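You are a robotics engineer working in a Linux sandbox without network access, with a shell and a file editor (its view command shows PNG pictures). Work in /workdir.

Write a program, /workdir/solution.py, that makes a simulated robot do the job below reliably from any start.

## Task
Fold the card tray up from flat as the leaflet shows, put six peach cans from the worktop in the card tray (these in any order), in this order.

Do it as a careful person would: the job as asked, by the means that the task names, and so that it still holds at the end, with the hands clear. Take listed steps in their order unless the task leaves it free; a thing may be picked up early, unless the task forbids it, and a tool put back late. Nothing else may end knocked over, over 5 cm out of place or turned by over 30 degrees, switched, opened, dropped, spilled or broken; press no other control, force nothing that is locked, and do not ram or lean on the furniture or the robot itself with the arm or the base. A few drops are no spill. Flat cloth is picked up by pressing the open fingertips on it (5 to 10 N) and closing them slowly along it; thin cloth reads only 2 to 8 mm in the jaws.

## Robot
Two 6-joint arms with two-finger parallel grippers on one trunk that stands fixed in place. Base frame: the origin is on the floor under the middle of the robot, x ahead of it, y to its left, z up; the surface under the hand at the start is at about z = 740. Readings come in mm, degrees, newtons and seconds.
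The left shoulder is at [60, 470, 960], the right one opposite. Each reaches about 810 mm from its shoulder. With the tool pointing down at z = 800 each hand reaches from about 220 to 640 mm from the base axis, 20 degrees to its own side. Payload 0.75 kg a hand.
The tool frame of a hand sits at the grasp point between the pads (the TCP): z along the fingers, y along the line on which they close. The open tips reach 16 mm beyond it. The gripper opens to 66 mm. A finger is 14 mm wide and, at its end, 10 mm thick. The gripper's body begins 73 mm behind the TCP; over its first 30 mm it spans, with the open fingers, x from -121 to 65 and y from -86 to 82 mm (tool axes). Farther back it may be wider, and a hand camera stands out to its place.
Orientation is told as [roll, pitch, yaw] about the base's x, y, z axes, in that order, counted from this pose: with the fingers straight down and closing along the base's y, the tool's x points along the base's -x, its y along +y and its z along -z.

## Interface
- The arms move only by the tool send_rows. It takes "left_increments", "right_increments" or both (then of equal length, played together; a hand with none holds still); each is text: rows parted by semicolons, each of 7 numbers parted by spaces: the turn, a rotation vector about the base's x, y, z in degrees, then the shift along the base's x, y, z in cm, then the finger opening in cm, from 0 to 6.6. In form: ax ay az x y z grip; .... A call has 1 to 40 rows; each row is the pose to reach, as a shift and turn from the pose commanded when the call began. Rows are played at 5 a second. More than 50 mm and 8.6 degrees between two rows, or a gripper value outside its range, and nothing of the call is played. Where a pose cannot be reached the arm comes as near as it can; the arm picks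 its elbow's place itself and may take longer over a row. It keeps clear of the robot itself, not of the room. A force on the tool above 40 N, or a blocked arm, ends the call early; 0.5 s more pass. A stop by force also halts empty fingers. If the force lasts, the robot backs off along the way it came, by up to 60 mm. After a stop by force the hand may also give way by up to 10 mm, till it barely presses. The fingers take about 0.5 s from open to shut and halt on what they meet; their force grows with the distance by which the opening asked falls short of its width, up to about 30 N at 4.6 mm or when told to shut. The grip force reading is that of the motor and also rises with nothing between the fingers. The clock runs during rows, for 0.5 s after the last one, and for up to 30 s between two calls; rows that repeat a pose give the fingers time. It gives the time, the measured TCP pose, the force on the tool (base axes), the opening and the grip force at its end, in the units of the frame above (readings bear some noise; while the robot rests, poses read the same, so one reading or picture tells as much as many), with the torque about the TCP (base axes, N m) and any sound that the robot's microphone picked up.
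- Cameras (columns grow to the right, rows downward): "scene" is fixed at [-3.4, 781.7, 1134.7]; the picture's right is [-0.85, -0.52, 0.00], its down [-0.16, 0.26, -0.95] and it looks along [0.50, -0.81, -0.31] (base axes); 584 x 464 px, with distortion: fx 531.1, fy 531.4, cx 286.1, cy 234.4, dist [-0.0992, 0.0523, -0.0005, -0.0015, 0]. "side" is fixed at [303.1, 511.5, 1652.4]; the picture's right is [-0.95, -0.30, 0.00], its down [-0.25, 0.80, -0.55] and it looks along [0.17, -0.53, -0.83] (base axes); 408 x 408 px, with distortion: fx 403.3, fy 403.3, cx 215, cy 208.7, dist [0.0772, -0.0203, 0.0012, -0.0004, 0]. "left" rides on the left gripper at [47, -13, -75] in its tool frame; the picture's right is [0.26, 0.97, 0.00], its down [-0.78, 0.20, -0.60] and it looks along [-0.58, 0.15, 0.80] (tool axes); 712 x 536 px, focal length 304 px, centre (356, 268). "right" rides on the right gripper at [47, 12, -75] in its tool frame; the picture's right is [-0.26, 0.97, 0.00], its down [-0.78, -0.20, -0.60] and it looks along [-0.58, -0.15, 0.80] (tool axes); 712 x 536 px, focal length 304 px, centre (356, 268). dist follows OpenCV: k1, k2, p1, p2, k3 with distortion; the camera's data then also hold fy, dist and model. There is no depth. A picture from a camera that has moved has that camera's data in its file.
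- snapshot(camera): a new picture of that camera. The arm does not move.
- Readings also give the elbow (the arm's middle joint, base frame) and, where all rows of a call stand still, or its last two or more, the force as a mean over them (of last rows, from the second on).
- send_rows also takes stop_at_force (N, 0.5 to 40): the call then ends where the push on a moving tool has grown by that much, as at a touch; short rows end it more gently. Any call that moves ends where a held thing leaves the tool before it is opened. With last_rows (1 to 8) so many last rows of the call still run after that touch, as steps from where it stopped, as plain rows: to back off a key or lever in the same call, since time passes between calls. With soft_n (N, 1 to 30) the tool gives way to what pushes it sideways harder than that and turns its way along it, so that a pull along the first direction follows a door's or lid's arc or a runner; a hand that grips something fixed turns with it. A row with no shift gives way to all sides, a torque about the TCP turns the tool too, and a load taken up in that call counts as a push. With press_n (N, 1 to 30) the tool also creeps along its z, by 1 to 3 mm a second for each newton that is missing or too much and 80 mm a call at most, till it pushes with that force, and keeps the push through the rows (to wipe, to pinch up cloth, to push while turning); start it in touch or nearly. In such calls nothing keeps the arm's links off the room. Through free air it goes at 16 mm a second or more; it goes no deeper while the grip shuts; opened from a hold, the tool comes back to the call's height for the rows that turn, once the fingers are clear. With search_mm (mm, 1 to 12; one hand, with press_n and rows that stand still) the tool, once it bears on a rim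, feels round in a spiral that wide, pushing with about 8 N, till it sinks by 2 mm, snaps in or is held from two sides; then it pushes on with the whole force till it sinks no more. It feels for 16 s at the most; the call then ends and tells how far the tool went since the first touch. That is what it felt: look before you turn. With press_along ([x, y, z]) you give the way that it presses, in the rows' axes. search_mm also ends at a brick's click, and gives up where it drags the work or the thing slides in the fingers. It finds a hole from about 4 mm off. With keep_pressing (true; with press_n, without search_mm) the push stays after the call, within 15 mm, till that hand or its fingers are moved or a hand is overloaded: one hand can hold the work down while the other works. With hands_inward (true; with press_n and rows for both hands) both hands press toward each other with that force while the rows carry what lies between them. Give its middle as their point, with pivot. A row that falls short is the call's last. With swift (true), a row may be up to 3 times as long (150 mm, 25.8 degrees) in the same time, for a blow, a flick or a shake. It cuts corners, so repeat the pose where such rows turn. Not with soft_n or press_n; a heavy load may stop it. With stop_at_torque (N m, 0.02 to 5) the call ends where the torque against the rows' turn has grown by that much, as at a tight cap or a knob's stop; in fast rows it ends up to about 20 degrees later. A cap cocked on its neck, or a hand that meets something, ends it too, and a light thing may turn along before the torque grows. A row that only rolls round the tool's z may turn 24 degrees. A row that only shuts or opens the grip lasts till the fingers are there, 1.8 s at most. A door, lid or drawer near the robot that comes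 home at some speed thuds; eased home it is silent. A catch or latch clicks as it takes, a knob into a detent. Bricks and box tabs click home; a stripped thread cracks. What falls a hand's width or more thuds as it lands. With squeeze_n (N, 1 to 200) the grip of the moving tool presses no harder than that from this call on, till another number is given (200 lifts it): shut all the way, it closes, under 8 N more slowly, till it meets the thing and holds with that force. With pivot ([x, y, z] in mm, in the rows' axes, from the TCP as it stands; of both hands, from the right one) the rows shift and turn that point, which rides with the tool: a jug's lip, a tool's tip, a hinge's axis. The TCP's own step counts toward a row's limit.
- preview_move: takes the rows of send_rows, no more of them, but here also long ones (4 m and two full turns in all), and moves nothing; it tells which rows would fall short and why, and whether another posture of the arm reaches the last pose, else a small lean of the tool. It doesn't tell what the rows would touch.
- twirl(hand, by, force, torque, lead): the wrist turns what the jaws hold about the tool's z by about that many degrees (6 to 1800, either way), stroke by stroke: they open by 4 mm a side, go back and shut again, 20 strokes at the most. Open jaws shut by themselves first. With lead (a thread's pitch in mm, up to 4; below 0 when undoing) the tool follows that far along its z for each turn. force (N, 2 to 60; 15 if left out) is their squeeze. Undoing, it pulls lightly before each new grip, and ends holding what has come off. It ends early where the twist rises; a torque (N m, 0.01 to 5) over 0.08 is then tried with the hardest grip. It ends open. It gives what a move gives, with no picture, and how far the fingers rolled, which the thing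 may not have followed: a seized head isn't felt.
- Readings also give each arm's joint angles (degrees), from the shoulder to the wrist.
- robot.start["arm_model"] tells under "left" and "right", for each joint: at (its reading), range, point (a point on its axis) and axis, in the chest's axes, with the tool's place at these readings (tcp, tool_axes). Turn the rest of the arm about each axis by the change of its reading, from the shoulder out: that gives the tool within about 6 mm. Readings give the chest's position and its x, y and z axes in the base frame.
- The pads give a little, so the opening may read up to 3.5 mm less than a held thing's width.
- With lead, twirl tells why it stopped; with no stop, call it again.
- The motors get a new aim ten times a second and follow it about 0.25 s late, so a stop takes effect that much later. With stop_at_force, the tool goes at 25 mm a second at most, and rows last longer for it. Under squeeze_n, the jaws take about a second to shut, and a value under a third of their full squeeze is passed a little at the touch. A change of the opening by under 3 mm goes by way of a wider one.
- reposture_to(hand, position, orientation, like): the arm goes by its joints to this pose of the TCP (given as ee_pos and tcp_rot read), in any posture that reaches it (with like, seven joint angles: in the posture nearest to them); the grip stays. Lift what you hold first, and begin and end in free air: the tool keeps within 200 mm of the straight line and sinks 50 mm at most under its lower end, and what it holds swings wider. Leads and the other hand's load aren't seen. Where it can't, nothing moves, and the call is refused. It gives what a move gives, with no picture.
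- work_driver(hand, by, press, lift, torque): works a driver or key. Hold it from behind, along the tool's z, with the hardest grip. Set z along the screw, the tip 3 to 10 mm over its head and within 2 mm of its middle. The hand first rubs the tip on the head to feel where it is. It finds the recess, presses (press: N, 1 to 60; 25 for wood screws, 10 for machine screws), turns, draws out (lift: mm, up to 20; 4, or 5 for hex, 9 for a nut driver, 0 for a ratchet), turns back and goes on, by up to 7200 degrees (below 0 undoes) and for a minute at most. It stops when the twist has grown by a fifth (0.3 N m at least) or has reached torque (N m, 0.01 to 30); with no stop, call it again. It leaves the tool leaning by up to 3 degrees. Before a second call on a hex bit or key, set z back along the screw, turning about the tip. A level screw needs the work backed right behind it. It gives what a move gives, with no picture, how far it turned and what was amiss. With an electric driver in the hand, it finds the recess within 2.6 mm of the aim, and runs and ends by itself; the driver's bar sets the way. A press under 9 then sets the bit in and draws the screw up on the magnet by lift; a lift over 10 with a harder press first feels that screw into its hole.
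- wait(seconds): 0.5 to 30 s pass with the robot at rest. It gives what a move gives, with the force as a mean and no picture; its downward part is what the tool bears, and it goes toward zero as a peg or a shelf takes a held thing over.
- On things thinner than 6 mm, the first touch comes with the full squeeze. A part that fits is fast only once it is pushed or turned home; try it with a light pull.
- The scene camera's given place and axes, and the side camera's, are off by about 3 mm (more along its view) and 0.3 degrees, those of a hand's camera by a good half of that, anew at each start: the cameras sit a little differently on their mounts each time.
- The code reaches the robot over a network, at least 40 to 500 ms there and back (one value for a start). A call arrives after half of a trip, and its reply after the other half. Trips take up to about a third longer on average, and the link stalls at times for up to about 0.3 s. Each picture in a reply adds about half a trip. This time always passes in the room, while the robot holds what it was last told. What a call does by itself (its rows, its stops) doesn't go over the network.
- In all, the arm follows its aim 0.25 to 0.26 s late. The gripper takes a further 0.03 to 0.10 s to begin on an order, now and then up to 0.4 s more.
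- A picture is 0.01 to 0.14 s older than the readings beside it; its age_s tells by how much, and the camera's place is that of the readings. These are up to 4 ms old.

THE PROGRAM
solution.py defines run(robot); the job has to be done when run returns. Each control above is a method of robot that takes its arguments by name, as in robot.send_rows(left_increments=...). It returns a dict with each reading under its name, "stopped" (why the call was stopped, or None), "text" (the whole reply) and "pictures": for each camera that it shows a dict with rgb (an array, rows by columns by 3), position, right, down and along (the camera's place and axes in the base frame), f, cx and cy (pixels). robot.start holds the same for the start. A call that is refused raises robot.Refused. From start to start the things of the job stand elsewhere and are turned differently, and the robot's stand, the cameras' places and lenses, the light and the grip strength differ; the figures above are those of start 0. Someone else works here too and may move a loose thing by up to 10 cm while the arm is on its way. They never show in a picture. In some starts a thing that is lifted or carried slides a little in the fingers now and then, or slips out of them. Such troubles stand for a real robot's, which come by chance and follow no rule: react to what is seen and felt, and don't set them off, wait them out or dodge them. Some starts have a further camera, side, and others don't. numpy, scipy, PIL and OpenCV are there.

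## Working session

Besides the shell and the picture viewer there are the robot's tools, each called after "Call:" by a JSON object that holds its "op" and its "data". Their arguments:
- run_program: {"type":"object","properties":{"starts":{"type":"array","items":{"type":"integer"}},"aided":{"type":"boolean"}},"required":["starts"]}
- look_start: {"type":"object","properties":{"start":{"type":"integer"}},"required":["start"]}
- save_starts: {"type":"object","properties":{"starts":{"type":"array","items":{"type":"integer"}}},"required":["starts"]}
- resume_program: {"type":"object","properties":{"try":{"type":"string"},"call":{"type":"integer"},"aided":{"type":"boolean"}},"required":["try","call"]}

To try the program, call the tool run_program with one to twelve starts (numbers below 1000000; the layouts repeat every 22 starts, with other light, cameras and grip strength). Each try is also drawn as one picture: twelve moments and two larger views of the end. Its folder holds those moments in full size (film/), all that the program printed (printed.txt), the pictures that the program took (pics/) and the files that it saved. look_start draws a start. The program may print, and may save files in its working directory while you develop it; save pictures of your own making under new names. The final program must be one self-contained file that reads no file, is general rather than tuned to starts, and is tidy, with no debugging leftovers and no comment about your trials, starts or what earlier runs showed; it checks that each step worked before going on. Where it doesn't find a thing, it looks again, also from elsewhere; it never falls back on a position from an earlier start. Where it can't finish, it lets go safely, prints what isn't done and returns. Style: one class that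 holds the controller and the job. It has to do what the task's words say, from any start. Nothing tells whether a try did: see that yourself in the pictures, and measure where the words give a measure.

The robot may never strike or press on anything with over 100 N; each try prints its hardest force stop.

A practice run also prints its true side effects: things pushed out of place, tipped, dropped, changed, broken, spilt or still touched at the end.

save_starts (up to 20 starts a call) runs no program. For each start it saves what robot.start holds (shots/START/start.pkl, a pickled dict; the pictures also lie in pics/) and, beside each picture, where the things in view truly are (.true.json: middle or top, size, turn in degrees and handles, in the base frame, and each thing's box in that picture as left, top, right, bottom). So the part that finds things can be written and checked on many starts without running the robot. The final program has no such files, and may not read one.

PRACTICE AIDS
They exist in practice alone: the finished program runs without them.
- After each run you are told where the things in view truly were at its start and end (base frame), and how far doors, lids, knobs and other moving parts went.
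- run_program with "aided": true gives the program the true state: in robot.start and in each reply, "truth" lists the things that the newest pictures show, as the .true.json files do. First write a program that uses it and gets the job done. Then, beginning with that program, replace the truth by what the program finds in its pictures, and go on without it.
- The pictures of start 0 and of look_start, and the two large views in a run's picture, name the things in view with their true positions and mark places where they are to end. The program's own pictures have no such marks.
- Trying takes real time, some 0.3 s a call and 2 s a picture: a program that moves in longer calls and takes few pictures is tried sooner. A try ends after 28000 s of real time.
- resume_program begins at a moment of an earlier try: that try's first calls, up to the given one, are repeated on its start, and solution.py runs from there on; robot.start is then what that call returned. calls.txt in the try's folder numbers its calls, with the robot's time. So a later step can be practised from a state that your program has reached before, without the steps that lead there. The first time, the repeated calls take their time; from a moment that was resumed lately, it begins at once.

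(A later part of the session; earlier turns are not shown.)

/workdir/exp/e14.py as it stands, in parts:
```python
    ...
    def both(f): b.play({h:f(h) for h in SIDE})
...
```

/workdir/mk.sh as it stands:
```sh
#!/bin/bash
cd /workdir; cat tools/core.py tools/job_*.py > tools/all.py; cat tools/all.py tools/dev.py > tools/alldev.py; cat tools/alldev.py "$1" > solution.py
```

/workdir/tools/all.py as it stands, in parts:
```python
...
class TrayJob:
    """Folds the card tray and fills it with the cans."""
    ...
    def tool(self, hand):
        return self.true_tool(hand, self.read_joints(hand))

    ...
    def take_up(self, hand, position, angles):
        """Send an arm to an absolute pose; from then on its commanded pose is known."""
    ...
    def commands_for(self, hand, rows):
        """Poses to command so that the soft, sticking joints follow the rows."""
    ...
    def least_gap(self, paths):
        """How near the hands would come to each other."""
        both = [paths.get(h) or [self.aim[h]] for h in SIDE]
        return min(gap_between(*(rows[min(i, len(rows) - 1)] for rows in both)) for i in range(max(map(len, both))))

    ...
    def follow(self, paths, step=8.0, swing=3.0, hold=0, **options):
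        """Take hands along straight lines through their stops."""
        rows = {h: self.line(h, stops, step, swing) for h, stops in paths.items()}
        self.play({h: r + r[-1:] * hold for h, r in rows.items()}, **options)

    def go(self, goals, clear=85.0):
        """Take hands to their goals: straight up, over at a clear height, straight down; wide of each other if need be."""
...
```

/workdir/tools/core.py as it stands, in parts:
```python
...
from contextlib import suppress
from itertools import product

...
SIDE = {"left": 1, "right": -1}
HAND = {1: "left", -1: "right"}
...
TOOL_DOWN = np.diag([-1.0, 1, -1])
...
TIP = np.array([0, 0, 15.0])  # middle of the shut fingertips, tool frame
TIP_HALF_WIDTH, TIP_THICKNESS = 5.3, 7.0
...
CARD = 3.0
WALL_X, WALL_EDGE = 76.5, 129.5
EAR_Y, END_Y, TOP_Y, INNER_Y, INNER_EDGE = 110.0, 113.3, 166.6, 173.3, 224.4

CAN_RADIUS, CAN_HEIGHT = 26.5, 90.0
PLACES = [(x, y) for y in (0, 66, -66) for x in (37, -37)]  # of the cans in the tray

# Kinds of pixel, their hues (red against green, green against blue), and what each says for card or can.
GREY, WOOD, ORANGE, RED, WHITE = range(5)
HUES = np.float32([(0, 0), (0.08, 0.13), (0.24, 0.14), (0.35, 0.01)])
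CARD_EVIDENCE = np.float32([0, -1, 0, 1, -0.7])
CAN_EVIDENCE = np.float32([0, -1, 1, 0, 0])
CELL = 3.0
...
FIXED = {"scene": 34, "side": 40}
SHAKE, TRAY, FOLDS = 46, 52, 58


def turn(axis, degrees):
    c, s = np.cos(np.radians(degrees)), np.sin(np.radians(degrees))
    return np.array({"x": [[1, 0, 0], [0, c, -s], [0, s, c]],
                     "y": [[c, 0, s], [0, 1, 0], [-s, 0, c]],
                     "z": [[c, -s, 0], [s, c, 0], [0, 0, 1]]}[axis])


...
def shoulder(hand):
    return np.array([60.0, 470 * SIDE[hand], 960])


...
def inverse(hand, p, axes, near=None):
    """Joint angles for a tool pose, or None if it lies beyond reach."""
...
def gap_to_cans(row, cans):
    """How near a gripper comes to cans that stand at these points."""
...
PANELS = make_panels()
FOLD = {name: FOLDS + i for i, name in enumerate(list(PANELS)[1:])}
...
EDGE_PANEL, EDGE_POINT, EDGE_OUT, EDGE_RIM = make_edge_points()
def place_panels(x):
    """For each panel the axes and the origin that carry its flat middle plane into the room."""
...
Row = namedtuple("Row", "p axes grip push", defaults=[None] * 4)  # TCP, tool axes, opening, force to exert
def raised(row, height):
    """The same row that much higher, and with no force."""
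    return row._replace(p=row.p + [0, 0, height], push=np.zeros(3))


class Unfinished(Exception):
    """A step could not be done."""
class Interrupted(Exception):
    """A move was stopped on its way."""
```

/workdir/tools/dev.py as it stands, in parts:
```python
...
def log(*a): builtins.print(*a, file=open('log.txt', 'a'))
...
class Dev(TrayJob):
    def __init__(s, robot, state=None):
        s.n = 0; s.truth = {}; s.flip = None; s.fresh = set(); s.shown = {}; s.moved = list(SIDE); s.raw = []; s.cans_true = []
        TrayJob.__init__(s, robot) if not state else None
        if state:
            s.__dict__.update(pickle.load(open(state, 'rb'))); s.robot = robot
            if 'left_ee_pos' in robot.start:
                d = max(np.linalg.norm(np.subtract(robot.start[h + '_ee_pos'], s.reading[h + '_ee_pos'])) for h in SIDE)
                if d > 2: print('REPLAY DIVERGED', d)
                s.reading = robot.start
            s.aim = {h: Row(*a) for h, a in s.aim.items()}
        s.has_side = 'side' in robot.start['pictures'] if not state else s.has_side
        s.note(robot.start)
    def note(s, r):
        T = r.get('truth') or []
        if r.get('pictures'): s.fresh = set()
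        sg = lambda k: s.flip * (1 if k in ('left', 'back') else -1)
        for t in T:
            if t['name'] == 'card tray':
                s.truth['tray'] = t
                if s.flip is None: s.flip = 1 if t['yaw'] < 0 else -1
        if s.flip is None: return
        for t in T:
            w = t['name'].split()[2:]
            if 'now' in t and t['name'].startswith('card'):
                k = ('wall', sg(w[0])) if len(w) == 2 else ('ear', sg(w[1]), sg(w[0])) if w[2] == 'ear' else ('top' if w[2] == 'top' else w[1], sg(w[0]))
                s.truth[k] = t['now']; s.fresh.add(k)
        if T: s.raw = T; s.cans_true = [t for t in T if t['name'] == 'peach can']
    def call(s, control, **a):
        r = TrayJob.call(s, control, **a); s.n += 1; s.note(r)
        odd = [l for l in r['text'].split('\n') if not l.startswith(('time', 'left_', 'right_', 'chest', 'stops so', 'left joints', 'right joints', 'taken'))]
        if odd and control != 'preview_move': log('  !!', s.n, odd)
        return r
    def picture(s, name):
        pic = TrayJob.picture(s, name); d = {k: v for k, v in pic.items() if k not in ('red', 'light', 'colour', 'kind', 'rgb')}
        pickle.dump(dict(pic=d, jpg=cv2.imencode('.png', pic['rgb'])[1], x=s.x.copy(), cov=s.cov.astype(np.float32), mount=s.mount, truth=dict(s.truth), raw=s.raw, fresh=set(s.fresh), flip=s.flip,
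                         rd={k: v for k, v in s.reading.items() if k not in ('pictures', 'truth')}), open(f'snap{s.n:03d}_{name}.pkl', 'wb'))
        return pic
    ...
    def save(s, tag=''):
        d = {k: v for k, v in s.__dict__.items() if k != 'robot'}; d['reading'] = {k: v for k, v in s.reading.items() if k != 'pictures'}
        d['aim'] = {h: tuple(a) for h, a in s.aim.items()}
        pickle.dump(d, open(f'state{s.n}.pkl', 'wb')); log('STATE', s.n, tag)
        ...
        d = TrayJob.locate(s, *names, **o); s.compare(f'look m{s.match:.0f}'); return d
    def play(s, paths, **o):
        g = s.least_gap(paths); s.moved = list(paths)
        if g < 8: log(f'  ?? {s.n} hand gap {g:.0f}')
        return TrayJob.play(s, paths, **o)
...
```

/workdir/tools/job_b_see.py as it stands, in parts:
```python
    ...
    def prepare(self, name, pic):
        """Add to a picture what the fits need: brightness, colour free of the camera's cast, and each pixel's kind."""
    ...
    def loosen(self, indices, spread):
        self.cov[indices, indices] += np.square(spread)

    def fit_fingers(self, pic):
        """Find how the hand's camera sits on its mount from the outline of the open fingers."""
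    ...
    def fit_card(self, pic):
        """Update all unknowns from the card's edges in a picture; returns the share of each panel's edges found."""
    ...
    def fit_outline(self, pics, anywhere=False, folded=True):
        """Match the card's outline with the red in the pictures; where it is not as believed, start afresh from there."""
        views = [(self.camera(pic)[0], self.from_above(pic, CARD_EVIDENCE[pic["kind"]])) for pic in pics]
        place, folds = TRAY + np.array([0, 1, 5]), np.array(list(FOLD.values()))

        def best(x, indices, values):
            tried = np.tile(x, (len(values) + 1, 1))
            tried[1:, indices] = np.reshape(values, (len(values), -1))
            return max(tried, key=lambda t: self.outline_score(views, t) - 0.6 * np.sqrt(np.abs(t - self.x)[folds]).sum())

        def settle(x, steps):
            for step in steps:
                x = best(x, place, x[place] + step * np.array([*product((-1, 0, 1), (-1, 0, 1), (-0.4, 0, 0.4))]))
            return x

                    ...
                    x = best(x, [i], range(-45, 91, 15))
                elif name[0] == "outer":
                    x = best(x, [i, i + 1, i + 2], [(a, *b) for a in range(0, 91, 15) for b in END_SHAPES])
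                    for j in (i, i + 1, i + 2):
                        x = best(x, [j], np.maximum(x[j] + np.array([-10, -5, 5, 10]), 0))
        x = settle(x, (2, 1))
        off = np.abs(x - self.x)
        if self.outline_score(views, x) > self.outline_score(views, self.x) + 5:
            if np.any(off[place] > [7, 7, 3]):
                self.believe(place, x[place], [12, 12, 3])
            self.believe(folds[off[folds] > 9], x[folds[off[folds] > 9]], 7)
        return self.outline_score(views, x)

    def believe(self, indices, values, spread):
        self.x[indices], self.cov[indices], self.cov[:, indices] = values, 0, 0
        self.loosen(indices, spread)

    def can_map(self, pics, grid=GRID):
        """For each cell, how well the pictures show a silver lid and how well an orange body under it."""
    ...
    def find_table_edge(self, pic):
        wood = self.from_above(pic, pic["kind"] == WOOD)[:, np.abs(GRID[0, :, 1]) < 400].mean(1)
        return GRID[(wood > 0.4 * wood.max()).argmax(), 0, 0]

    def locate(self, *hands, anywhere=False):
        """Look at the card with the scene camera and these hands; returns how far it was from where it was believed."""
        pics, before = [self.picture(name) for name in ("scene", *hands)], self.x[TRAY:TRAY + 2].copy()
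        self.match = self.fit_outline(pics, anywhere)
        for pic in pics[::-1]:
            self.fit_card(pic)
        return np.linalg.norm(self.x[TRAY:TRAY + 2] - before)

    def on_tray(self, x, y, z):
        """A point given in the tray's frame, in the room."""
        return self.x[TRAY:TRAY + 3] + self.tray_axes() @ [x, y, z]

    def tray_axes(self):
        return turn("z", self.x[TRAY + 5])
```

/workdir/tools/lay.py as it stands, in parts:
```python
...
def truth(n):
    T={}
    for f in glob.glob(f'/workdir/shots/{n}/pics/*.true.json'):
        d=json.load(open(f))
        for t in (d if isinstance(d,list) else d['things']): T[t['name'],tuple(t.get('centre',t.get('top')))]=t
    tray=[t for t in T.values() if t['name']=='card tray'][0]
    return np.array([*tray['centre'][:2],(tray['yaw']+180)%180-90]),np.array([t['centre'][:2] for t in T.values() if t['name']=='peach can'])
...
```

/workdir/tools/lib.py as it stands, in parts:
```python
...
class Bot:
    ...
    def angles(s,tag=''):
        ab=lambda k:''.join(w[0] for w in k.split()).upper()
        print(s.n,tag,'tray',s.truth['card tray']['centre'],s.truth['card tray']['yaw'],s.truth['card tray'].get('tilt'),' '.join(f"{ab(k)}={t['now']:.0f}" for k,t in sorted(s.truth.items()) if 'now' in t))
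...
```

View /workdir/v/a.png

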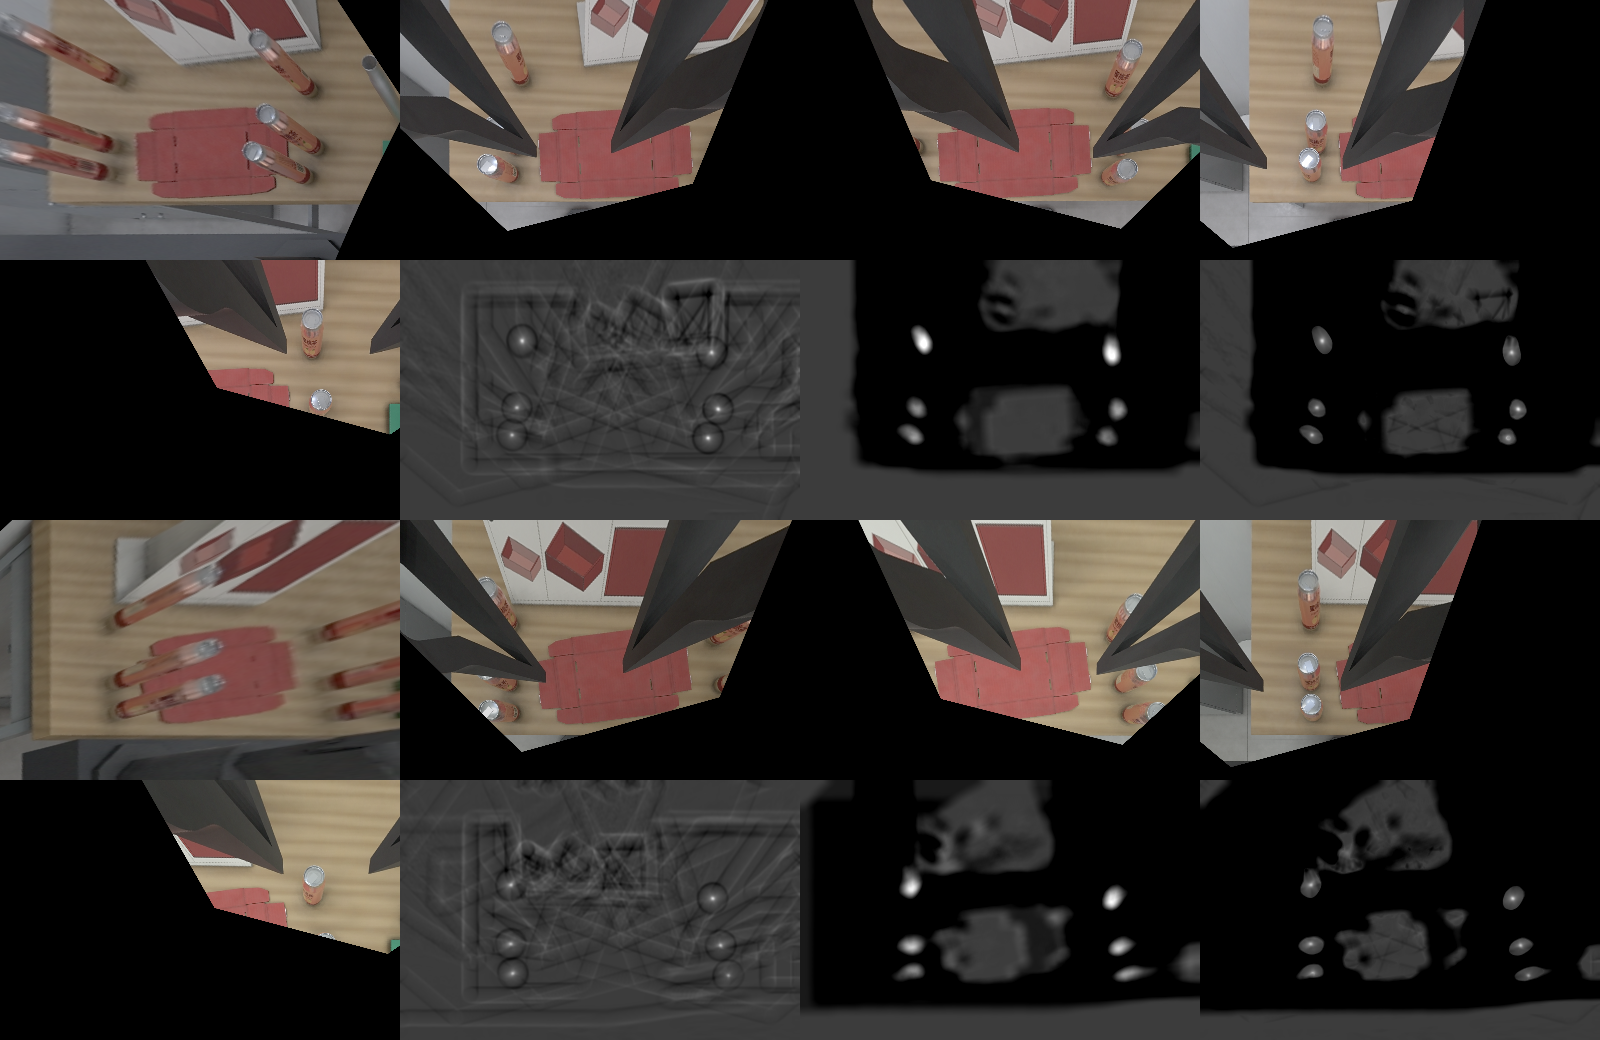

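```bash
cd /workdir; python3 - <<'E'
p='tools/core.py'; s=open(p).read()
s=s.replace('''GREY, WOOD, ORANGE, RED, WHITE = range(5)
HUES = np.float32([(0, 0), (0.08, 0.13), (0.24, 0.14), (0.35, 0.01)])
CARD_EVIDENCE = np.float32([0, -1, 0, 1, -0.7])
CAN_EVIDENCE = np.float32([0, -1, 1, 0, 0])''','''GREY, WOOD, ORANGE, PINK, RED, WHITE = range(6)
HUES = np.float32([(0, 0), (0.08, 0.13), (0.24, 0.14), (0.19, -0.01), (0.35, 0.01)])
CARD_EVIDENCE = np.float32([0, -1, 0, 0.3, 1, -0.7])
CAN_EVIDENCE = np.float32([0, -1, 1, 0, 0, 0])''')
open(p,'w').write(s)
p='tools/job_b_see.py'; s=open(p).read()
a=s.index('    def locate(self'); b=s.index('    def on_tray(self')
s=s[:a]+'''    def locate(self, *hands, anywhere=False):
        """Look at the card with the scene camera and these hands; returns the pictures."""
        pics = [self.picture(name) for name in ("scene", *hands)]
        self.match = self.fit_outline(pics, anywhere)
        for pic in pics[::-1]:
            self.fit_card(pic)
        return pics

    def angle(self, *name):
        return self.x[FOLD[name]]

'''+s[b:]
open(p,'w').write(s)
p='tools/dev.py'; s=open(p).read()
open(p,'w').write(s)
E
cat > tools/job_c_fold.py <<'E'

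    # ------------------------------------------------------------------ working on the tray

    @staticmethod
    def stance(hand, lean=0.0, tilt=0.0, twist=0.0):
        """Tool axes in the tray's frame.

        The jaws close along the tray, or with a twist of 90 across it; the wrist leans to its own end, then to the back.
        """
        return turn("y", tilt) @ turn("x", -SIDE[hand] * lean) @ turn("z", -SIDE[hand] * twist) @ TOOL_DOWN

    def spot(self, tip, axes, grip, finger=(0, 0, 0), push=(0, 0, 0), gap=None):
        """The row that brings a fingertip to tip, all in the tray's frame.

        finger points to the finger that is meant (else: the middle); the height is that of its lowest corner.
        """
        offset = np.sign(np.round(axes[:, 1] @ finger, 6)) * (grip if gap is None else gap) / 2
        corner = TIP_HALF_WIDTH * abs(axes[2, 0]) + TIP_THICKNESS * abs(axes[2, 1])
        p = np.asarray(tip, float) + [0, 0, corner] - axes @ (TIP + [0, offset, 0])
        return Row(self.on_tray(*p), self.tray_axes() @ axes, grip, self.tray_axes() @ push)

    def tip(self, hand, finger=(0, 0, 0)):
        """Where a fingertip is now, in the tray's frame."""
        p, axes = self.tool(hand)
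        offset = np.sign(np.round(axes[:, 1] @ self.tray_axes() @ finger, 6)) * self.reading[hand + "_grip_width"] / 2
        return self.tray_axes().T @ (p + axes @ (TIP + [0, offset, 0]) - self.x[TRAY:TRAY + 3])

    def approach(self, goals):
        """Bring hands over their work, and look from there whether the card is still in its place."""
        before = self.x[PLACE].copy()
        self.go(goals)
        self.locate(*goals)
        if np.any(np.abs(self.x[PLACE] - before) > [12, 12, 5]):
            raise Interrupted("the tray has moved")

    def expect(self, folds=(), shift=3.0, spin=1.5):
        """After handling, the tray may have moved a little and these creases stand at about these angles."""
        self.loosen(PLACE, [shift, shift, spin])
        for name, (angle, spread) in dict(folds).items():
            self.believe([FOLD[name]], angle, spread)

    def pressing(self, place, axes, grip, force, finger=(0, 0, 0)):
        """Stops that set fingertips down on the card and press."""
        return [self.spot((*place, CARD + dz), axes, grip, finger, (0, 0, -f)) for dz, f in ((4, 0), (-0.5, 4), (-0.5, force))]

    def best_place(self, s=0):
        """Where the card should lie: on the table, in easy reach, and clear of the cans, as should the hand at end s.

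        Returns the place, its worth, and the worth of the present one.
        """
        placed = place_panels(self.x)
        rim = np.vstack([placed[name][1] + EDGE_POINT[EDGE_PANEL == i][::3] @ placed[name][0].T for i, name in enumerate(PANELS)])
        discs = np.vstack([(rim - self.x[TRAY:TRAY + 3]) @ self.tray_axes() * [1, 1, 0], [(0, s * 271, 23), (-42, s * 205, 32)]])
        cans, now = np.reshape(self.cans, (-1, 3))[:, :2], self.x[PLACE]

        def worth(place):
            axes = turn("z", place[2])[:2, :2]
            near = np.linalg.norm(((cans - place[:2]) @ axes)[:, None] - discs[:, :2], axis=2) - discs[:, 2] - CAN_RADIUS
            reach = max(np.linalg.norm(place[:2] + axes @ [108, 160 * k] - shoulder(h)[:2]) for h, k in SIDE.items())
            spare = 565 if min(self.angle("wall", k) for k in (1, -1)) < 70 else 600
            return (min(near.min(initial=99), 14) - 0.5 * max(reach - spare, 0) - max(self.table_edge + 82 - place[0], 0)
                    - 0.3 * abs(place[2]) - 0.3 * max(380 - place[0], 0) - 0.02 * np.linalg.norm(place - now))

        best = np.array(max(product(range(360, 480, 8), range(-130, 131, 6), range(-15, 16, 5)), key=lambda p: worth(np.array(p))))
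        return best, worth(best), worth(now)

    def drag(self, goal):
        """Press on the base with both hands and slide the card to a place."""
        span = 85 if min(self.angle("wall", k) for k in (1, -1)) < 45 else 55

        def rows(place, tilt, front, height, force):
            axes = turn("z", place[2] - self.x[TRAY + 5])
            stops = {h: self.spot((-35 * s * front, span * s, height), self.stance(h, 10, tilt), 0, push=(0, 0, -force))
                     for h, s in SIDE.items()}
            return {h: row._replace(p=[*place[:2], self.x[TRAY + 2]] + axes @ (row.p - self.x[TRAY:TRAY + 3]), axes=axes @ row.axes)
                    for h, row in stops.items()}

        def comfort(choice):
            return min(self.comfort(h, row) for place in (self.x[PLACE], goal) for z in (0, 80)
                       for h, row in rows(place, *choice, z, 0).items()) + 0.1 * choice[0]

        choice = max(product((0, -10, -20, -30), (1, -1)), key=comfort)
        self.approach({h: row._replace(grip=40) for h, row in rows(self.x[PLACE], *choice, 70, 0).items()})
        start = self.x[PLACE]
        down = [rows(start, *choice, z, force) for z, force in ((CARD + 4, 0), (CARD - 0.5, 4), (CARD - 0.5, 11))]
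        self.follow({h: [stop[h] for stop in down] for h in SIDE}, 10)
        way = [rows(start + (goal - start) * t, *choice, CARD - 0.5, 11) for t in np.linspace(0, 1, 9)[1:]]
        self.follow({h: [stop[h] for stop in way] for h in SIDE}, 8, hold=3)
        self.note_state('dragged')
        self.follow({h: [raised(way[-1][h], 8), raised(way[-1][h], 70)] for h in SIDE}, 10)
        self.believe(PLACE, goal, [8, 8, 4])

    def crack_wall(self, k):
        """Pinch a long wall between its edge and the base with both hands, and bend it up so that it keeps some set."""
        inward, start = (-k, 0, 0), max(self.angle("wall", k), 0)
        place = {h: (k * 67.5, s * 92) for h, s in SIDE.items()}
        axes = lambda h, angle: self.stance(h, 20, -k * angle, 90)
        pinch = lambda h, angle: self.spot((*place[h], CARD - 0.5), axes(h, angle), 50, inward, (0, 0, -13), 60 - angle / 12)
        self.approach({h: self.spot((*place[h], 35), axes(h, -2.2), 66, inward) for h in SIDE})
        self.follow({h: self.pressing(place[h], axes(h, -2.2), 66, 13, inward) for h in SIDE}, 5)
        self.follow({h: [pinch(h, -2.2)] for h in SIDE}, hold=9, squeeze_n=9)
        self.note_state('shut')
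        rest = start
        for angle in (13, 20):
            self.follow({h: [pinch(h, angle)] for h in SIDE}, swing=2)
            self.note_state('pinch')
            if max(self.reading[h + "_grip_width"] for h in SIDE) < 52:
                break
            self.call("wait", seconds=10)
            rest = 0.75 * (start + 1.2 * angle + 2) - 9
        free = {h: self.aim[h]._replace(grip=66, push=np.array([0, 0, -3.0])) for h in SIDE}
        self.follow({h: [row, raised(row, 30)] for h, row in free.items()}, squeeze_n=200)
        self.expect({("wall", k): (rest, 5)})

    def raise_wall(self, k, hand):
        """Push a long wall far over with one hand, so that it springs back to upright; the other holds the base down."""
        s, other, outward = SIDE[hand], HAND[-SIDE[hand]], (k, 0, 0)
        axes, holding = self.stance(hand, 33, k * 8, 90), self.stance(other, 35, 0, 90)
        y, place = s * 18, (-k * 18, -s * 18)
        self.approach({hand: self.spot((k * 138, y, 70), axes, 66, outward), other: self.spot((*place, 70), holding, 66)})
        start = self.angle("wall", k)
        far = 148 + (min(86 - start, 6) if start > 70 else 0)

        def on_arc(angle, load=1.0):
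            c, n = np.cos(np.radians(angle)), np.sin(np.radians(angle))
            radial, normal = np.array([k * c, 0, n]), np.array([-k * n, 0, c])
            tip = [k * WALL_X, y, 1.5] - 1.5 * normal + 53 * radial - 11 * (radial if angle > 90 else np.array([0, 0, 1]))
            force = np.interp(angle - start, [0, 15], [0, np.interp(angle, [30, 90, 130, 150], [5.5, 7, 8, 10])]) * normal
            force -= np.interp(angle, [30, 80], [5, 0]) * radial + np.interp(angle, [0, 90], [1.0, 2.0]) * np.array([0, s, 0])
            return self.spot(tip, axes, np.interp(angle, [40, 90], [66, 40]), outward, load * force)

        beside = on_arc(start, 0)
        beside = beside._replace(p=beside.p + self.tray_axes() @ [k * 9, 0, 0])
        self.follow({other: self.pressing(place, holding, 34, 14), hand: [raised(beside, 25), beside]})
        for low, high in pairwise([start, start, *(a for a in (50, 90, 130) if a > start + 5), far]):
            self.follow({hand: [on_arc(a) for a in np.linspace(low, high, 6)]})
            self.note_state(f'{high:.0f}')
        self.call("wait", seconds=30)
        self.note_state('held')
        clear = self.spot((k * 105, y, 62), axes, 50, outward)
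        self.follow({hand: [on_arc(a, f) for a, f in ((140, 0.7), (120, 0.4), (100, 0.1), (78, 0))] + [clear]}, 12)
        self.expect({("wall", k): (88, 6), ("ear", k, 1): (-22, 12), ("ear", k, -1): (-22, 12)})

    def turn_ears(self, s):
        """Turn in the ears of one end while the other hand holds the base down."""
        hand, other = HAND[s], HAND[-s]
        axes, holding, place = self.stance(hand, 15), self.stance(other, 30, 0, 90), (0, -s * 35)
        self.approach({hand: self.spot((0, s * 150, 110), axes, 66), other: self.spot((*place, 75), holding, 50)})
        self.follow({other: self.pressing(place, holding, 50, 12)}, 12)
        for k in (k for k in (1, -1) if self.angle("ear", k, s) < 60):
            wall, start = np.radians(self.angle("wall", k)), self.angle("ear", k, s)
            radial, inward = np.array([k * np.cos(wall), 0, np.sin(wall)]), np.array([-k * np.sin(wall), 0, np.cos(wall)])

            def on_arc(angle, load=1.0):
                c, n = np.cos(np.radians(angle)), np.sin(np.radians(angle))
                along, normal = c * np.array([0, s, 0]) + n * inward, c * inward - n * np.array([0, s, 0])
                tip = [k * WALL_X, s * EAR_Y, 1.5] + 28 * radial + 45 * along - 12 * normal
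                return self.spot(tip, axes, 0, push=load * np.interp(angle, [0, 20, 150], [0, 1.2, 2]) * normal)

            self.go({hand: on_arc(start - 18)})
            self.follow({hand: [on_arc(a) for a in np.linspace(start, 145, 14)]}, 12)
            self.note_state('ear')
            self.call("wait", seconds=5)
            self.follow({hand: [on_arc(a, 0) for a in np.linspace(135, 70, 5)]}, 15)
            self.expect({("ear", k, s): (85, 8), ("wall", k): (self.angle("wall", k) - 1, 3)}, 2, 1)

    @staticmethod
    def on_flap(s, outer, top, inner, length):
        """A point on the outside of an end's inner wall, that far from its crease; the way along it and into it."""
        way = lambda a: np.array([0, s * np.cos(np.radians(a)), np.sin(np.radians(a))])
        along, into = way(outer + top + inner), way(outer + top + inner + 90)
        crease = [0, s * END_Y, CARD / 2] + (TOP_Y - END_Y) * way(outer) + (INNER_Y - TOP_Y) * way(outer + top)
        return crease + length * along - CARD / 2 * into, along, into

    def end_angles(self, s):
        return [self.angle(part, s) for part in END_PARTS]

    def expect_end(self, s, angles, spreads):
        self.expect({(part, s): pair for part, pair in zip(END_PARTS, zip(angles, spreads))})

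    def crack_end(self, s):
        """Pinch an end flap between its edge and its outer wall, and bend it up so that it keeps some set.

        A light squeeze breaks the top crease before the inner one, which the roll needs.
        """
        hand, inward, place = HAND[s], (0, -s, 0), (0, s * 161)
        axes = lambda angle: self.stance(hand, -angle)
        pinch = lambda angle: self.spot((*place, CARD - 0.5), axes(angle), 48, inward, (0, 0, -11), 61 - angle / 12)
        self.approach({hand: self.spot((*place, 40), axes(-2.4), 66, inward)})
        self.follow({hand: self.pressing(place, axes(-2.4), 66, 11, inward)}, 5)
        self.follow({hand: [pinch(-2.4)]}, hold=12, squeeze_n=6.5)
        self.note_state('shut')
        for angle in (18, 26):
            self.follow({hand: [pinch(angle)]}, swing=2)
            self.note_state('pinch')
            if self.reading[hand + "_grip_width"] < 50:
                break
        else:
            self.call("wait", seconds=10)
            self.follow({hand: [pinch(15)]}, swing=3)
            self.cracked.add(s)
            self.believe([FOLD["top", s]], 7, 3)
        free = self.aim[hand]._replace(grip=66, push=np.array([0, 0, -3.0]))
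        self.follow({hand: [free, raised(free, 30)]}, squeeze_n=200)
        self.expect()

    def hold_for_end(self, s, row):
        """Bring a hand to its work at end s, and hold the base down with the other."""
        other, place = HAND[-s], (0, -s * 40)
        holding = self.stance(other, 20, 0, 30)
        self.approach({HAND[s]: row, other: self.spot((*place, 75), holding, 30)})
        self.follow({other: self.pressing(place, holding, 0, 12)}, 10)

    def raise_end(self, s):
        """Lift an end flap by its edge and push it upright."""
        hand, outward = HAND[s], (0, s, 0)
        axes = lambda angle: self.stance(hand, np.interp(angle, [10, 60], [6, 28]))
        self.hold_for_end(s, self.spot((0, s * 230, 60), axes(0), 66, outward))
        start, top, inner = self.end_angles(s)

        def on_arc(angle, load=1.0):
            bent = np.interp(angle - start, [0, 13], [0, 9])
            edge, along, into = self.on_flap(s, angle, top + bent, inner + 0.7 * bent, INNER_EDGE - INNER_Y)
            force = np.interp(angle - start, [0, 13, 90], [0, 1.8, 2.6]) * into - np.interp(angle, [15, 60], [4, 0]) * along
            return self.spot((0, edge[1], max(edge[2] - 12, 0.5)), axes(angle), np.interp(angle, [30, 70], [66, 40]), outward, load * force)

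        beside = on_arc(start, 0)
        self.follow({hand: [beside._replace(p=beside.p + self.tray_axes() @ [0, s * 6, 1.5])]})
        self.cracked.discard(s)
        for low, high in pairwise([start, start, *np.linspace(start, 90, 4)[1:]]):
            self.follow({hand: [on_arc(a) for a in np.linspace(low, high, 6)]})
            self.note_state(f'{high:.0f}')
        self.call("wait", seconds=15)
        rows = [on_arc(a, f) for a, f in ((80, 0.6), (60, 0.2), (40, 0))]
        self.follow({hand: rows + [raised(rows[-1], 40)]}, 12)
        self.expect_end(s, (51, 12, 1), (6, 5, 2))

    def roll_end(self, s):
        """Roll an end's inner wall over and down, till it lies between the fingers together with the outer one."""
        hand, other, inward = HAND[s], HAND[-s], (0, -s, 0)

        def pushing(upright, roll, force, off=0.0):
            bent = min(roll - np.interp(force, [0, 4], [0, 12]) - self.angle("inner", s), 92)
            tip, _, into = self.on_flap(s, upright, bent, roll - bent, 38)
            axes = self.stance(hand, np.interp(upright + roll, [90, 150, 200, 250], [28, 15, 8, 2]))
            tip = tip - off * into + [0, s * np.interp(upright + roll, [150, 190], [TIP_THICKNESS + 2, 0]), 0]
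            span = END_Y + CARD / 2 - s * tip[1] + np.interp(roll, [80, 100, 125], [14, 8, 0])
            grip = np.interp(upright + roll, [120, 160], [0, 1]) * np.clip(span / axes[1, 1], 0, 66)
            return self.spot(tip, axes, grip, inward, force * into * (roll < 140))

        def shoving(upright):
            c, n = np.cos(np.radians(upright)), np.sin(np.radians(upright))
            return self.spot((0, s * (END_Y + 53 * c + 2), 53 * n - 16), self.stance(hand, 25), 44, (0, s, 0))

        self.hold_for_end(s, self.spot((0, s * 190, 125), self.stance(hand, 20), 66))
        outer, top, inner = self.end_angles(s)
        if top + inner < 70:
            self.go({hand: pushing(outer, top + inner, 0, 14)}, 135)
            self.follow({hand: [pushing(outer + (90 - outer) * t, top + inner + 25 * t, 4 * t) for t in np.linspace(0, 1, 5)]})
            rolls = [r for r in (50, 65, 80, 90, 100) if r > top + inner + 28]
        else:
            first = shoving(outer)
            self.go({hand: first._replace(p=first.p + self.tray_axes() @ [0, s * 50, 0])}, 110)
            self.follow({hand: [shoving(a) for a in np.linspace(outer, 90, 5)]})
            rolls = []
        self.note_state('up')
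        for part in (rolls, (115, 130), (145, 160, 170, 180)):
            if part:
                self.follow({hand: [pushing(90, r, 5) for r in part]})
                self.note_state(part[-1])
        self.expect_end(s, (90, 90, 60), (5, 5, 20))
        self.go({other: self.viewing(other, *self.overview())}, 110)
        self.lock_end(s)

    def lock_end(self, s):
        """Squeeze a rolled end between the fingers and push it down till its tabs click."""
        hand, axes = HAND[s], self.stance(HAND[s])
        astride = lambda z, grip, gap, force=0: self.spot((0, s * 113, z), axes, grip, (0, s, 0), (0, 0, -force), gap)
        self.clicks = 0
        self.follow({hand: [astride(20, 38, 38), astride(11, 38, 38, 2)]}, 4, hold=3)
        self.note_state('astride')
        self.follow({hand: [astride(11, 0, 14, 2)]}, 4, hold=3)
        self.note_state('squeezed')
        self.follow({hand: [self.aim[hand]]}, hold=4, squeeze_n=13)
        for z, force in ((8, 8), (5, 14), (3, 21)):
            if self.clicks < 2:
                self.follow({hand: [astride(z, 0, 10, force)]}, 4, hold=3)
                self.note_state(force)
        self.follow({hand: [astride(6, 0, 10)]}, 4, hold=2)
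        self.follow({hand: [astride(6, 40, 10)] * 4 + [astride(75, 40, 10)]}, 12, squeeze_n=200)
        self.note_state('off')
        self.expect_end(s, (90, 85, 95), (2, 5, 5))
        if self.clicks >= 2:
            self.locked.add(s)
        self.locate(hand)
        if self.angle("outer", s) > 80:
            self.seat_end(s)

    def seat_end(self, s):
        """Press on the top of a rolled end: this squares it, and drives home tabs that have not yet clicked."""
        hand, axes = HAND[s], self.stance(HAND[s], twist=90)
        self.go({hand: self.spot((0, s * 107, 70), axes, 40)}, 90)
        self.follow({hand: [self.spot((0, s * 107, 56), axes, 40, push=(0, 0, -f)) for f in (5, 14)]}, 4, hold=3)
        self.note_state('seated')
        if self.clicks >= 2:
            self.locked.add(s)
        self.follow({hand: [self.spot((0, s * 107, 90), axes, 40)]})
        self.expect_end(s, (90, 90, 90), (2, 3, 3))
E
cat > tools/job_d_pack.py <<'E'

    # ------------------------------------------------------------------ packing the cans

    def has_can(self, hand):
        return self.aim[hand].grip < 20 and self.reading[hand + "_grip_width"] > 40

    def in_tray(self, can):
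        return np.all(np.abs((can - self.on_tray(0, 0, 0)) @ self.tray_axes())[:2] < [WALL_X - 15, EAR_Y - 20])

    @staticmethod
    def holding(foot, heading, lean, grip=66.0):
        """The row that has the pads round the upper part of a can that stands at foot."""
        axes = turn("z", heading) @ turn("y", -lean) @ TOOL_DOWN
        return Row(foot + [0, 0, 62] - 9 * axes[:, 2], axes, grip, np.zeros(3))

    def plan_carry(self, hand, can, place, others):
        """The easiest way to take a can to a place: its worth, the headings there and here, and the lean for both."""
        def ease(foot, heading, lean):
            row = self.holding(foot, heading, lean)
            comfort = min(self.comfort(hand, raised(row, up)) for up in (0, CARRY))
            return min(gap_to_cans(row, others), 1.5 * comfort, 12 + 0.1 * comfort)

        bearing, slant = np.degrees(np.arctan2(*(can - shoulder(hand))[1::-1])), self.x[TRAY + 5] - SIDE[hand] * 48
        plans = []
        for lean in (0, 10, 20, 30, 40):
            pick = max((ease(can, bearing + d, lean) - 0.02 * abs(d), bearing + d) for d in range(-80, 81, 10))
            put = max((ease(place, slant + d, lean) - 0.02 * abs(d), slant + d) for d in SIDE[hand] * np.array([0, -8, 8, 96, -84]))
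            plans.append((min(pick[0], put[0]) - 0.03 * lean, pick[1], put[1], lean))
        return max(plans)

    def find_lid(self, hand, can):
        """Look closely at a can that should stand under the hand; returns its foot."""
        steps = np.arange(-60, 61.0)
        grid = can[:2] + np.dstack(np.meshgrid(steps, steps, indexing="ij"))
        lid, _ = self.can_map([self.picture(hand)], grid)
        lid[np.linalg.norm(grid - can[:2], axis=2) > 22] = 0
        if lid.max() < 0.4:
            raise Interrupted("the can has moved")
        return np.append(grid[np.unravel_index(lid.argmax(), lid.shape)], can[2])

    def pack_can(self, can):
        """Put a can in a free place of the tray, the middle ones first."""
        others = [c for c in self.cans if c is not can]
        free = [p for p in PLACES if all(np.linalg.norm((self.on_tray(*p, 0) - c)[:2]) > 45 for c in others)]
        if not free:
            raise Unfinished("the cans in the tray leave no room for the next")
        side = 1 if can[1] > self.x[TRAY + 1] else -1
        hand, other = HAND[side], HAND[-side]
        slot = min(free, key=lambda p: (p[1] != 0, -side * p[1], -p[0]))
        worth, pick, put, lean = self.plan_carry(hand, can, self.on_tray(*slot, CARD), others)
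        self.note(f'plan {hand} {can} {slot} {worth:.0f} {pick:.0f} {put:.0f} {lean}')
        self.go({hand: raised(self.holding(can, pick, lean), 70), other: self.viewing(other, self.overview()[0], 200, 240, 15)}, 165)
        can = self.find_lid(hand, can)
        taken = self.holding(can, pick, lean, 0)
        self.follow({hand: [raised(self.holding(can, pick, lean), 50), self.holding(can, pick, lean)]}, 10, hold=1)
        self.follow({hand: [taken]}, hold=3, squeeze_n=200)
        self.note_state('grip')
        if not self.has_can(hand):
            raise Interrupted("the fingers missed the can")
        load = np.array([0, 0, 2.0])
        self.follow({hand: [raised(taken, CARRY)._replace(push=load)]}, 14)
        self.locate(other)
        placed = self.holding(self.on_tray(*slot, CARD - 1), put, lean, 0)
        self.follow({hand: [raised(placed, CARRY)._replace(push=load)]}, 22, 6)
        self.note_state('over')
        if not self.has_can(hand):
            raise Interrupted("the can slipped")
        self.follow({hand: [raised(placed, 10)._replace(push=load), placed]}, 12, hold=2)
        self.note_state('down')
        self.follow({hand: [placed._replace(grip=63)] * 4 + [raised(placed, 70)._replace(grip=63)]}, 12)
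        self.expect(shift=1, spin=0.5)
E
cat > tools/job_e_run.py <<'E'

    # ------------------------------------------------------------------ the job

    def viewing(self, hand, x, y, z, lean=0.0, tilt=0.0, twist=0.0):
        """A row for looking: the TCP that far ahead, to the hand's side of the tray, and over the table."""
        p = np.array([x, self.x[TRAY + 1] + SIDE[hand] * y, self.x[TRAY + 2] + z])
        return Row(p, self.stance(hand, lean, tilt, twist), 66, np.zeros(3))

    def overview(self):
        return np.clip(self.x[TRAY], 380, 450) - 70, 130, 240, 10

    def look_from(self, *view):
        self.go({h: self.viewing(h, *view) for h in SIDE}, 130)
        pics = [self.picture(hand) for hand in SIDE]
        for pic in pics:
            self.fit_card(pic)
        return pics

    def look_for_cans(self, pics):
        self.cans = self.find_cans(pics + self.look_from(300, 300, 240) + self.look_from(450, 300, 240, 0, -15))

    def set_out(self):
        """Find the blank, the table's edge and the cans, and learn from the blank how arms and cameras are off."""
        for hand, s in SIDE.items():
            self.fit_fingers(self.prepare(hand, self.robot.start["pictures"][hand]))
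            self.take_up(hand, [290, 260 * s, 1020], [0, 0, 0])
        scene = self.picture("scene")
        self.fit_outline([scene], anywhere=True, folded=False)
        self.fit_card(scene)
        x, pics = self.overview()[0], self.look_from(*self.overview())
        for view in ((x, 130, 140, 6, 0, 20), (x + 50, 150, 110, 27, 0, 90), (x + 10, 130, 100, 17, -6, -10)):
            self.look_from(*view)
        self.look_for_cans([scene] + pics)
        self.table_edge = self.find_table_edge(scene)

    def survey(self):
        """Look at the whole tray from above."""
        self.go({h: self.viewing(h, *self.overview()) for h in SIDE}, 130)
        pics = self.locate(*SIDE)
        self.locked = {s for s in self.locked if self.angle("outer", s) > 75}
        if len(self.locked) == 2:
            self.look_for_cans(pics)
        else:
            seen = self.find_cans(pics)
            self.cans = seen + [c for c in self.cans if all(np.linalg.norm(c - new) > 40 for new in seen)]

    def next_step(self):
        """The step that is due, with its arguments, and the end that needs room for it."""
        for k in (1, -1):
            if self.angle("wall", k) < 12:
                return (self.crack_wall, k), 0
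            if self.angle("wall", k) < (83 if max(self.angle("ear", k, s) for s in (1, -1)) < 60 else 60):
                return (self.raise_wall, k, HAND[(-1) ** self.tries["raise_wall", k]]), 0
        for s in (1, -1):
            if min(self.angle("ear", k, s) for k in (1, -1)) < 60 and s not in self.locked:
                return (self.turn_ears, s), 0
        ends = [s for s in (1, -1) if s not in self.locked]
        if ends:
            s = max(ends, key=lambda s: (self.angle("outer", s) > 15, s in self.cracked, self.best_place(s)[2]))
            if self.angle("outer", s) > 35:
                return (self.roll_end, s), 0
            return (self.raise_end if s in self.cracked or sum(self.end_angles(s)) > 15 else self.crack_end, s), s
        waiting = [can for can in self.cans if not self.in_tray(can)]
        if waiting:
            crowd = lambda side: sum(side * (can[1] - self.x[TRAY + 1]) > 0 for can in waiting)
            return (self.pack_can, max(waiting, key=lambda can: (crowd(np.sign(can[1] - self.x[TRAY + 1])), -can[0]))), None
        return None, None

    def work(self):
        for _ in range(70):
            try:
                self.survey()
                step, end = self.next_step()
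                if step is None:
                    return
                if end is not None and self.tries["drag", end] < 4:
                    place, worth, now = self.best_place(end)
                    self.note(f'place {place} {worth:.0f} {now:.0f} edge {self.table_edge}')
                    if worth > now + 7:
                        self.tries["drag", end] += 1
                        self.drag(place)
                        continue
                key = (step[0].__name__, step[1] if end is not None else 0)
                self.tries[key] += 1
                self.note(f'== {key}')
                if self.tries[key] > (6 if end is not None else 14):
                    raise Unfinished(f"{key[0]} keeps failing")
                step[0](*step[1:])
            except Interrupted as why:
                print("interrupted:", why)
                self.note(f'INTERRUPTED {why}')
                self.recover()
                self.expect(shift=6, spin=3)
E
python3 - <<'E'
p='/workdir/tools/core.py'; s=open(p).read()
s=s.replace('from itertools import product','from itertools import pairwise, product')
s=s.replace('SHAKE, TRAY, FOLDS = 46, 52, 58\n','SHAKE, TRAY, FOLDS = 46, 52, 58\nPLACE = TRAY + np.array([0, 1, 5])  # x, y and yaw of the tray\n')
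s=s.replace('CAN_RADIUS, CAN_HEIGHT = 26.5, 90.0\n','END_PARTS = ("outer", "top", "inner")\nCAN_RADIUS, CAN_HEIGHT, CARRY = 26.5, 90.0, 108.0\n')
open(p,'w').write(s)
p='/workdir/tools/job_b_see.py'; s=open(p).read()
s=s.replace("place, folds = TRAY + np.array([0, 1, 5]), np.array(list(FOLD.values()))","folds = np.array(list(FOLD.values()))").replace('x, place, x[place]','x, PLACE, x[PLACE]').replace('best(x, place,','best(x, PLACE,').replace('off[place]','off[PLACE]').replace('believe(place, x[place]','believe(PLACE, x[PLACE]')
open(p,'w').write(s)
p='/workdir/tools/dev.py'; s=open(p).read()
s=s.replace('def note(s, r):','def note(s, t): log(s.n, t)\n    def take(s, r):').replace('s.note(robot.start)','s.take(robot.start)').replace('s.n += 1; s.note(r)','s.n += 1; s.take(r)')
s=s.replace("    def play(s, paths","    def survey(s):\n        TrayJob.survey(s); s.save()\n    def play(s, paths")
open(p,'w').write(s)
E
cat > tools/dry.py <<'E'
import sys; sys.path.insert(0,'/workdir/tools')
from lay import *
np.set_printoptions(precision=0,suppress=True,linewidth=200)
class R: pass
class Dry(TrayJob):
    def note(s,t):
        if t.startswith('=='): s.step=t[5:].split("'")[0]
        if t.startswith('plan'): s.plans.append(t.split()[-4]+'/'+t.split()[-1])
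    def note_state(s,t): pass
    def call(s,*a,**k): pass
    def locate(s,*a,**k): return []
    def look_for_cans(s,p): pass
    def find_cans(s,p): return []
    def find_lid(s,h,can): s.cans=[c for c in s.cans if c is not can]; s.held=h; return can
    def read_joints(s,h,pose=None): return s.driven[h] if hasattr(s,'driven') else TrayJob.read_joints(s,h)
    def drag(s,g): s.step='drag'; s.drags.append(g); TrayJob.drag(s,g)
    def recover(s): raise Unfinished('stop in '+s.step)
    def survey(s): s.step='survey'; TrayJob.survey(s)
    def play(s,paths,**o):
        g=s.least_gap(paths); c=min(gap_to_cans(r,s.cans) for rows in paths.values() for r in rows); m=min(s.comfort(h,r) for h,rows in paths.items() for r in rows)
        s.rec[s.step]=np.minimum(s.rec.get(s.step,999),[g,c,m])
        for h,rows in paths.items():
            s.commands_for(h,rows); s.reading[h+'_grip_width']=60
        s.clicks=2
        if s.step=='pack_can' and s.held and rows[-1].grip==63: r=s.aim[s.held]; s.cans.append(np.append((r.p+9*r.axes[:,2])[:2],740)); s.held=None
for n in map(int,sys.argv[1:]) if sys.argv[1:] else range(22):
    r=R(); r.start=pickle.load(open(f'/workdir/shots/{n}/start.pkl','rb')); tr,cans=truth(n)
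    j=Dry(r); j.x[PLACE]=tr; j.cans=[np.append(c,740.) for c in cans]; j.table_edge=j.find_table_edge(j.prepare('scene',r.start['pictures']['scene'])); j.rec={}; j.drags=[]; j.plans=[]; j.held=None
    for h,s in SIDE.items(): j.aim[h]=Row(np.array([290,260*s,1020.]),TOOL_DOWN,66,np.zeros(3)); j.driven[h]=inverse(h,*j.aim[h][:2])
    try:
        j.step='out'; x=j.overview()[0]
        for v in (j.overview(),(x, 130, 140, 6, 0, 20), (x + 50, 150, 110, 27, 0, 90), (x + 10, 130, 100, 17, -6, -10),(300,300,240),(450,300,240,0,-15)): j.go({h:j.viewing(h,*v) for h in SIDE},130)
        j.work(); e=''
    except Unfinished as u: e=f'FAIL {j.step} {u}'
    print(n,tr,j.table_edge,*j.drags,{k:v.round().astype(int).tolist() for k,v in j.rec.items() if (v<[3,5,6]).any()},*j.plans,e)
E
echo 'def run(robot):
    b=Dev(robot)
    try: b.set_out(); b.compare(); b.work()
    except Unfinished as u: print("UNFINISHED",u)
    print(dict(b.tries))' > exp/full.py; ./mk.sh exp/full.py; time python3 tools/dry.py
```

```text
0 [486. -35.  -8.] 282.0 [416 -10   0] {'raise_wall': [30, 136, -1]} FAIL raise_wall the left arm cannot reach [521.  16. 773.]
1 [392. -11. -29.] 240.0 [392 -10   0] [432 -22  -5] [456  -4   0] {'raise_wall': [4, 102, 1]} 13/30 13/10 14/20 14/20 15/10 15/10 
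2 [374. -47.  13.] 252.0 [384 -40   0] [384  20   0] {'raise_wall': [4, 91, 0], 'turn_ears': [20, 1, 13]} 14/10 13/0 14/10 14/10 15/10 15/10 
3 [488.  52.  -8.] 279.0 [416   8   0] [408  -4   0] {'raise_wall': [4, 131, 3]} 13/20 14/0 14/10 14/10 15/10 15/10 
4 [513. -46.   7.] 336.0 [424   2   0] {'raise_wall': [30, 100, -1]} FAIL raise_wall the left arm cannot reach [529.  28. 767.]
5 [395. -16.  17.] 246.0 [392 -16   0] [440  20   0] {'raise_wall': [4, 96, 1]} 13/30 14/0 13/20 14/10 15/10 14/10 
6 [428. -63.  13.] 300.0 [400 -34   0] {'raise_wall': [28, 95, -2]} FAIL raise_wall the left arm cannot reach [505.  -8. 779.]
7 [496.  26.  -1.] 300.0 [416   8   0] [424 -10   0] {'raise_wall': [4, 103, 3], 'turn_ears': [20, 4, 17]} 13/30 14/0 14/10 14/20 15/10 14/20 
8 [440. -47.   3.] 279.0 [408 -22   0] {'raise_wall': [29, 114, -1]} FAIL raise_wall the left arm cannot reach [513.   4. 773.]
9 [405. -49.  10.] 243.0 [448  -4   0] {'raise_wall': [4, 93, 1], 'turn_ears': [20, 4, 17]} 13/30 13/10 14/10 14/20 14/10 15/10 
10 [394. -21.  -5.] 174.0 [392 -34   0] [392 -88   0] {'raise_wall': [4, 101, 1], 'turn_ears': [20, 2, 15]} 14/0 13/30 14/0 13/20 14/10 14/10 
11 [497. -76.  30.] 285.0 [408 -22   0] {'raise_wall': [29, 105, -1]} FAIL raise_wall the left arm cannot reach [513.   4. 773.]
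12 [477.  -9.  17.] 339.0 [424   2   0] {'raise_wall': [30, 105, -1]} FAIL raise_wall the left arm cannot reach [529.  28. 767.]
13 [440. -53. -18.] 240.0 [400 -34   0] {'raise_wall': [28, 112, -2]} FAIL raise_wall the left arm cannot reach [505.  -8. 779.]
14 [407.  50.  -4.] 237.0 [440   2   0] {'crack_wall': [18, -5, 11], 'turn_ears': [20, -12, 17]} 13/30 13/10 14/10 14/10 15/10 14/20 
15 [426. -37.   8.] 243.0 [416 -64   0] {'raise_wall': [4, 128, 0]} 14/0 13/30 14/10 13/20 15/10 14/10 
16 [438.  41. -42.] 225.0 [408  20   0] [432   8   0] {'raise_wall': [4, 84, 3], 'turn_ears': [20, 2, 17]} 13/30 13/0 13/0 13/10 14/10 14/10 
17 [414.  36. -31.] 243.0 [400  32   0] [384 -22   0] {'raise_wall': [4, 75, 3], 'turn_ears': [20, 3, 16]} 13/10 13/10 14/10 14/10 15/10 14/20 
18 [458. -38.  12.] 297.0 [400 -34   0] {'raise_wall': [28, 108, -2]} FAIL raise_wall the left arm cannot reach [505.  -8. 779.]
19 [495.  -4.   1.] 345.0 [424  -4   0] {'raise_wall': [29, 126, -3]} FAIL raise_wall the left arm cannot reach [529.  22. 785.]
20 [501.  -2.   1.] 303.0 [416  -4   0] [416 -64   0] {'raise_wall': [4, 98, 1], 'turn_ears': [20, 4, 18]} 13/30 15/0 13/20 14/10 15/10 13/20 
21 [454.  61.  -2.] 249.0 [400  32   0] [384 -10   0] {'raise_wall': [4, 102, 3]} 13/10 14/0 14/10 14/10 15/10 15/10 
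real	9m38.540s
user	9m15.543s
sys	0m1.191s
```

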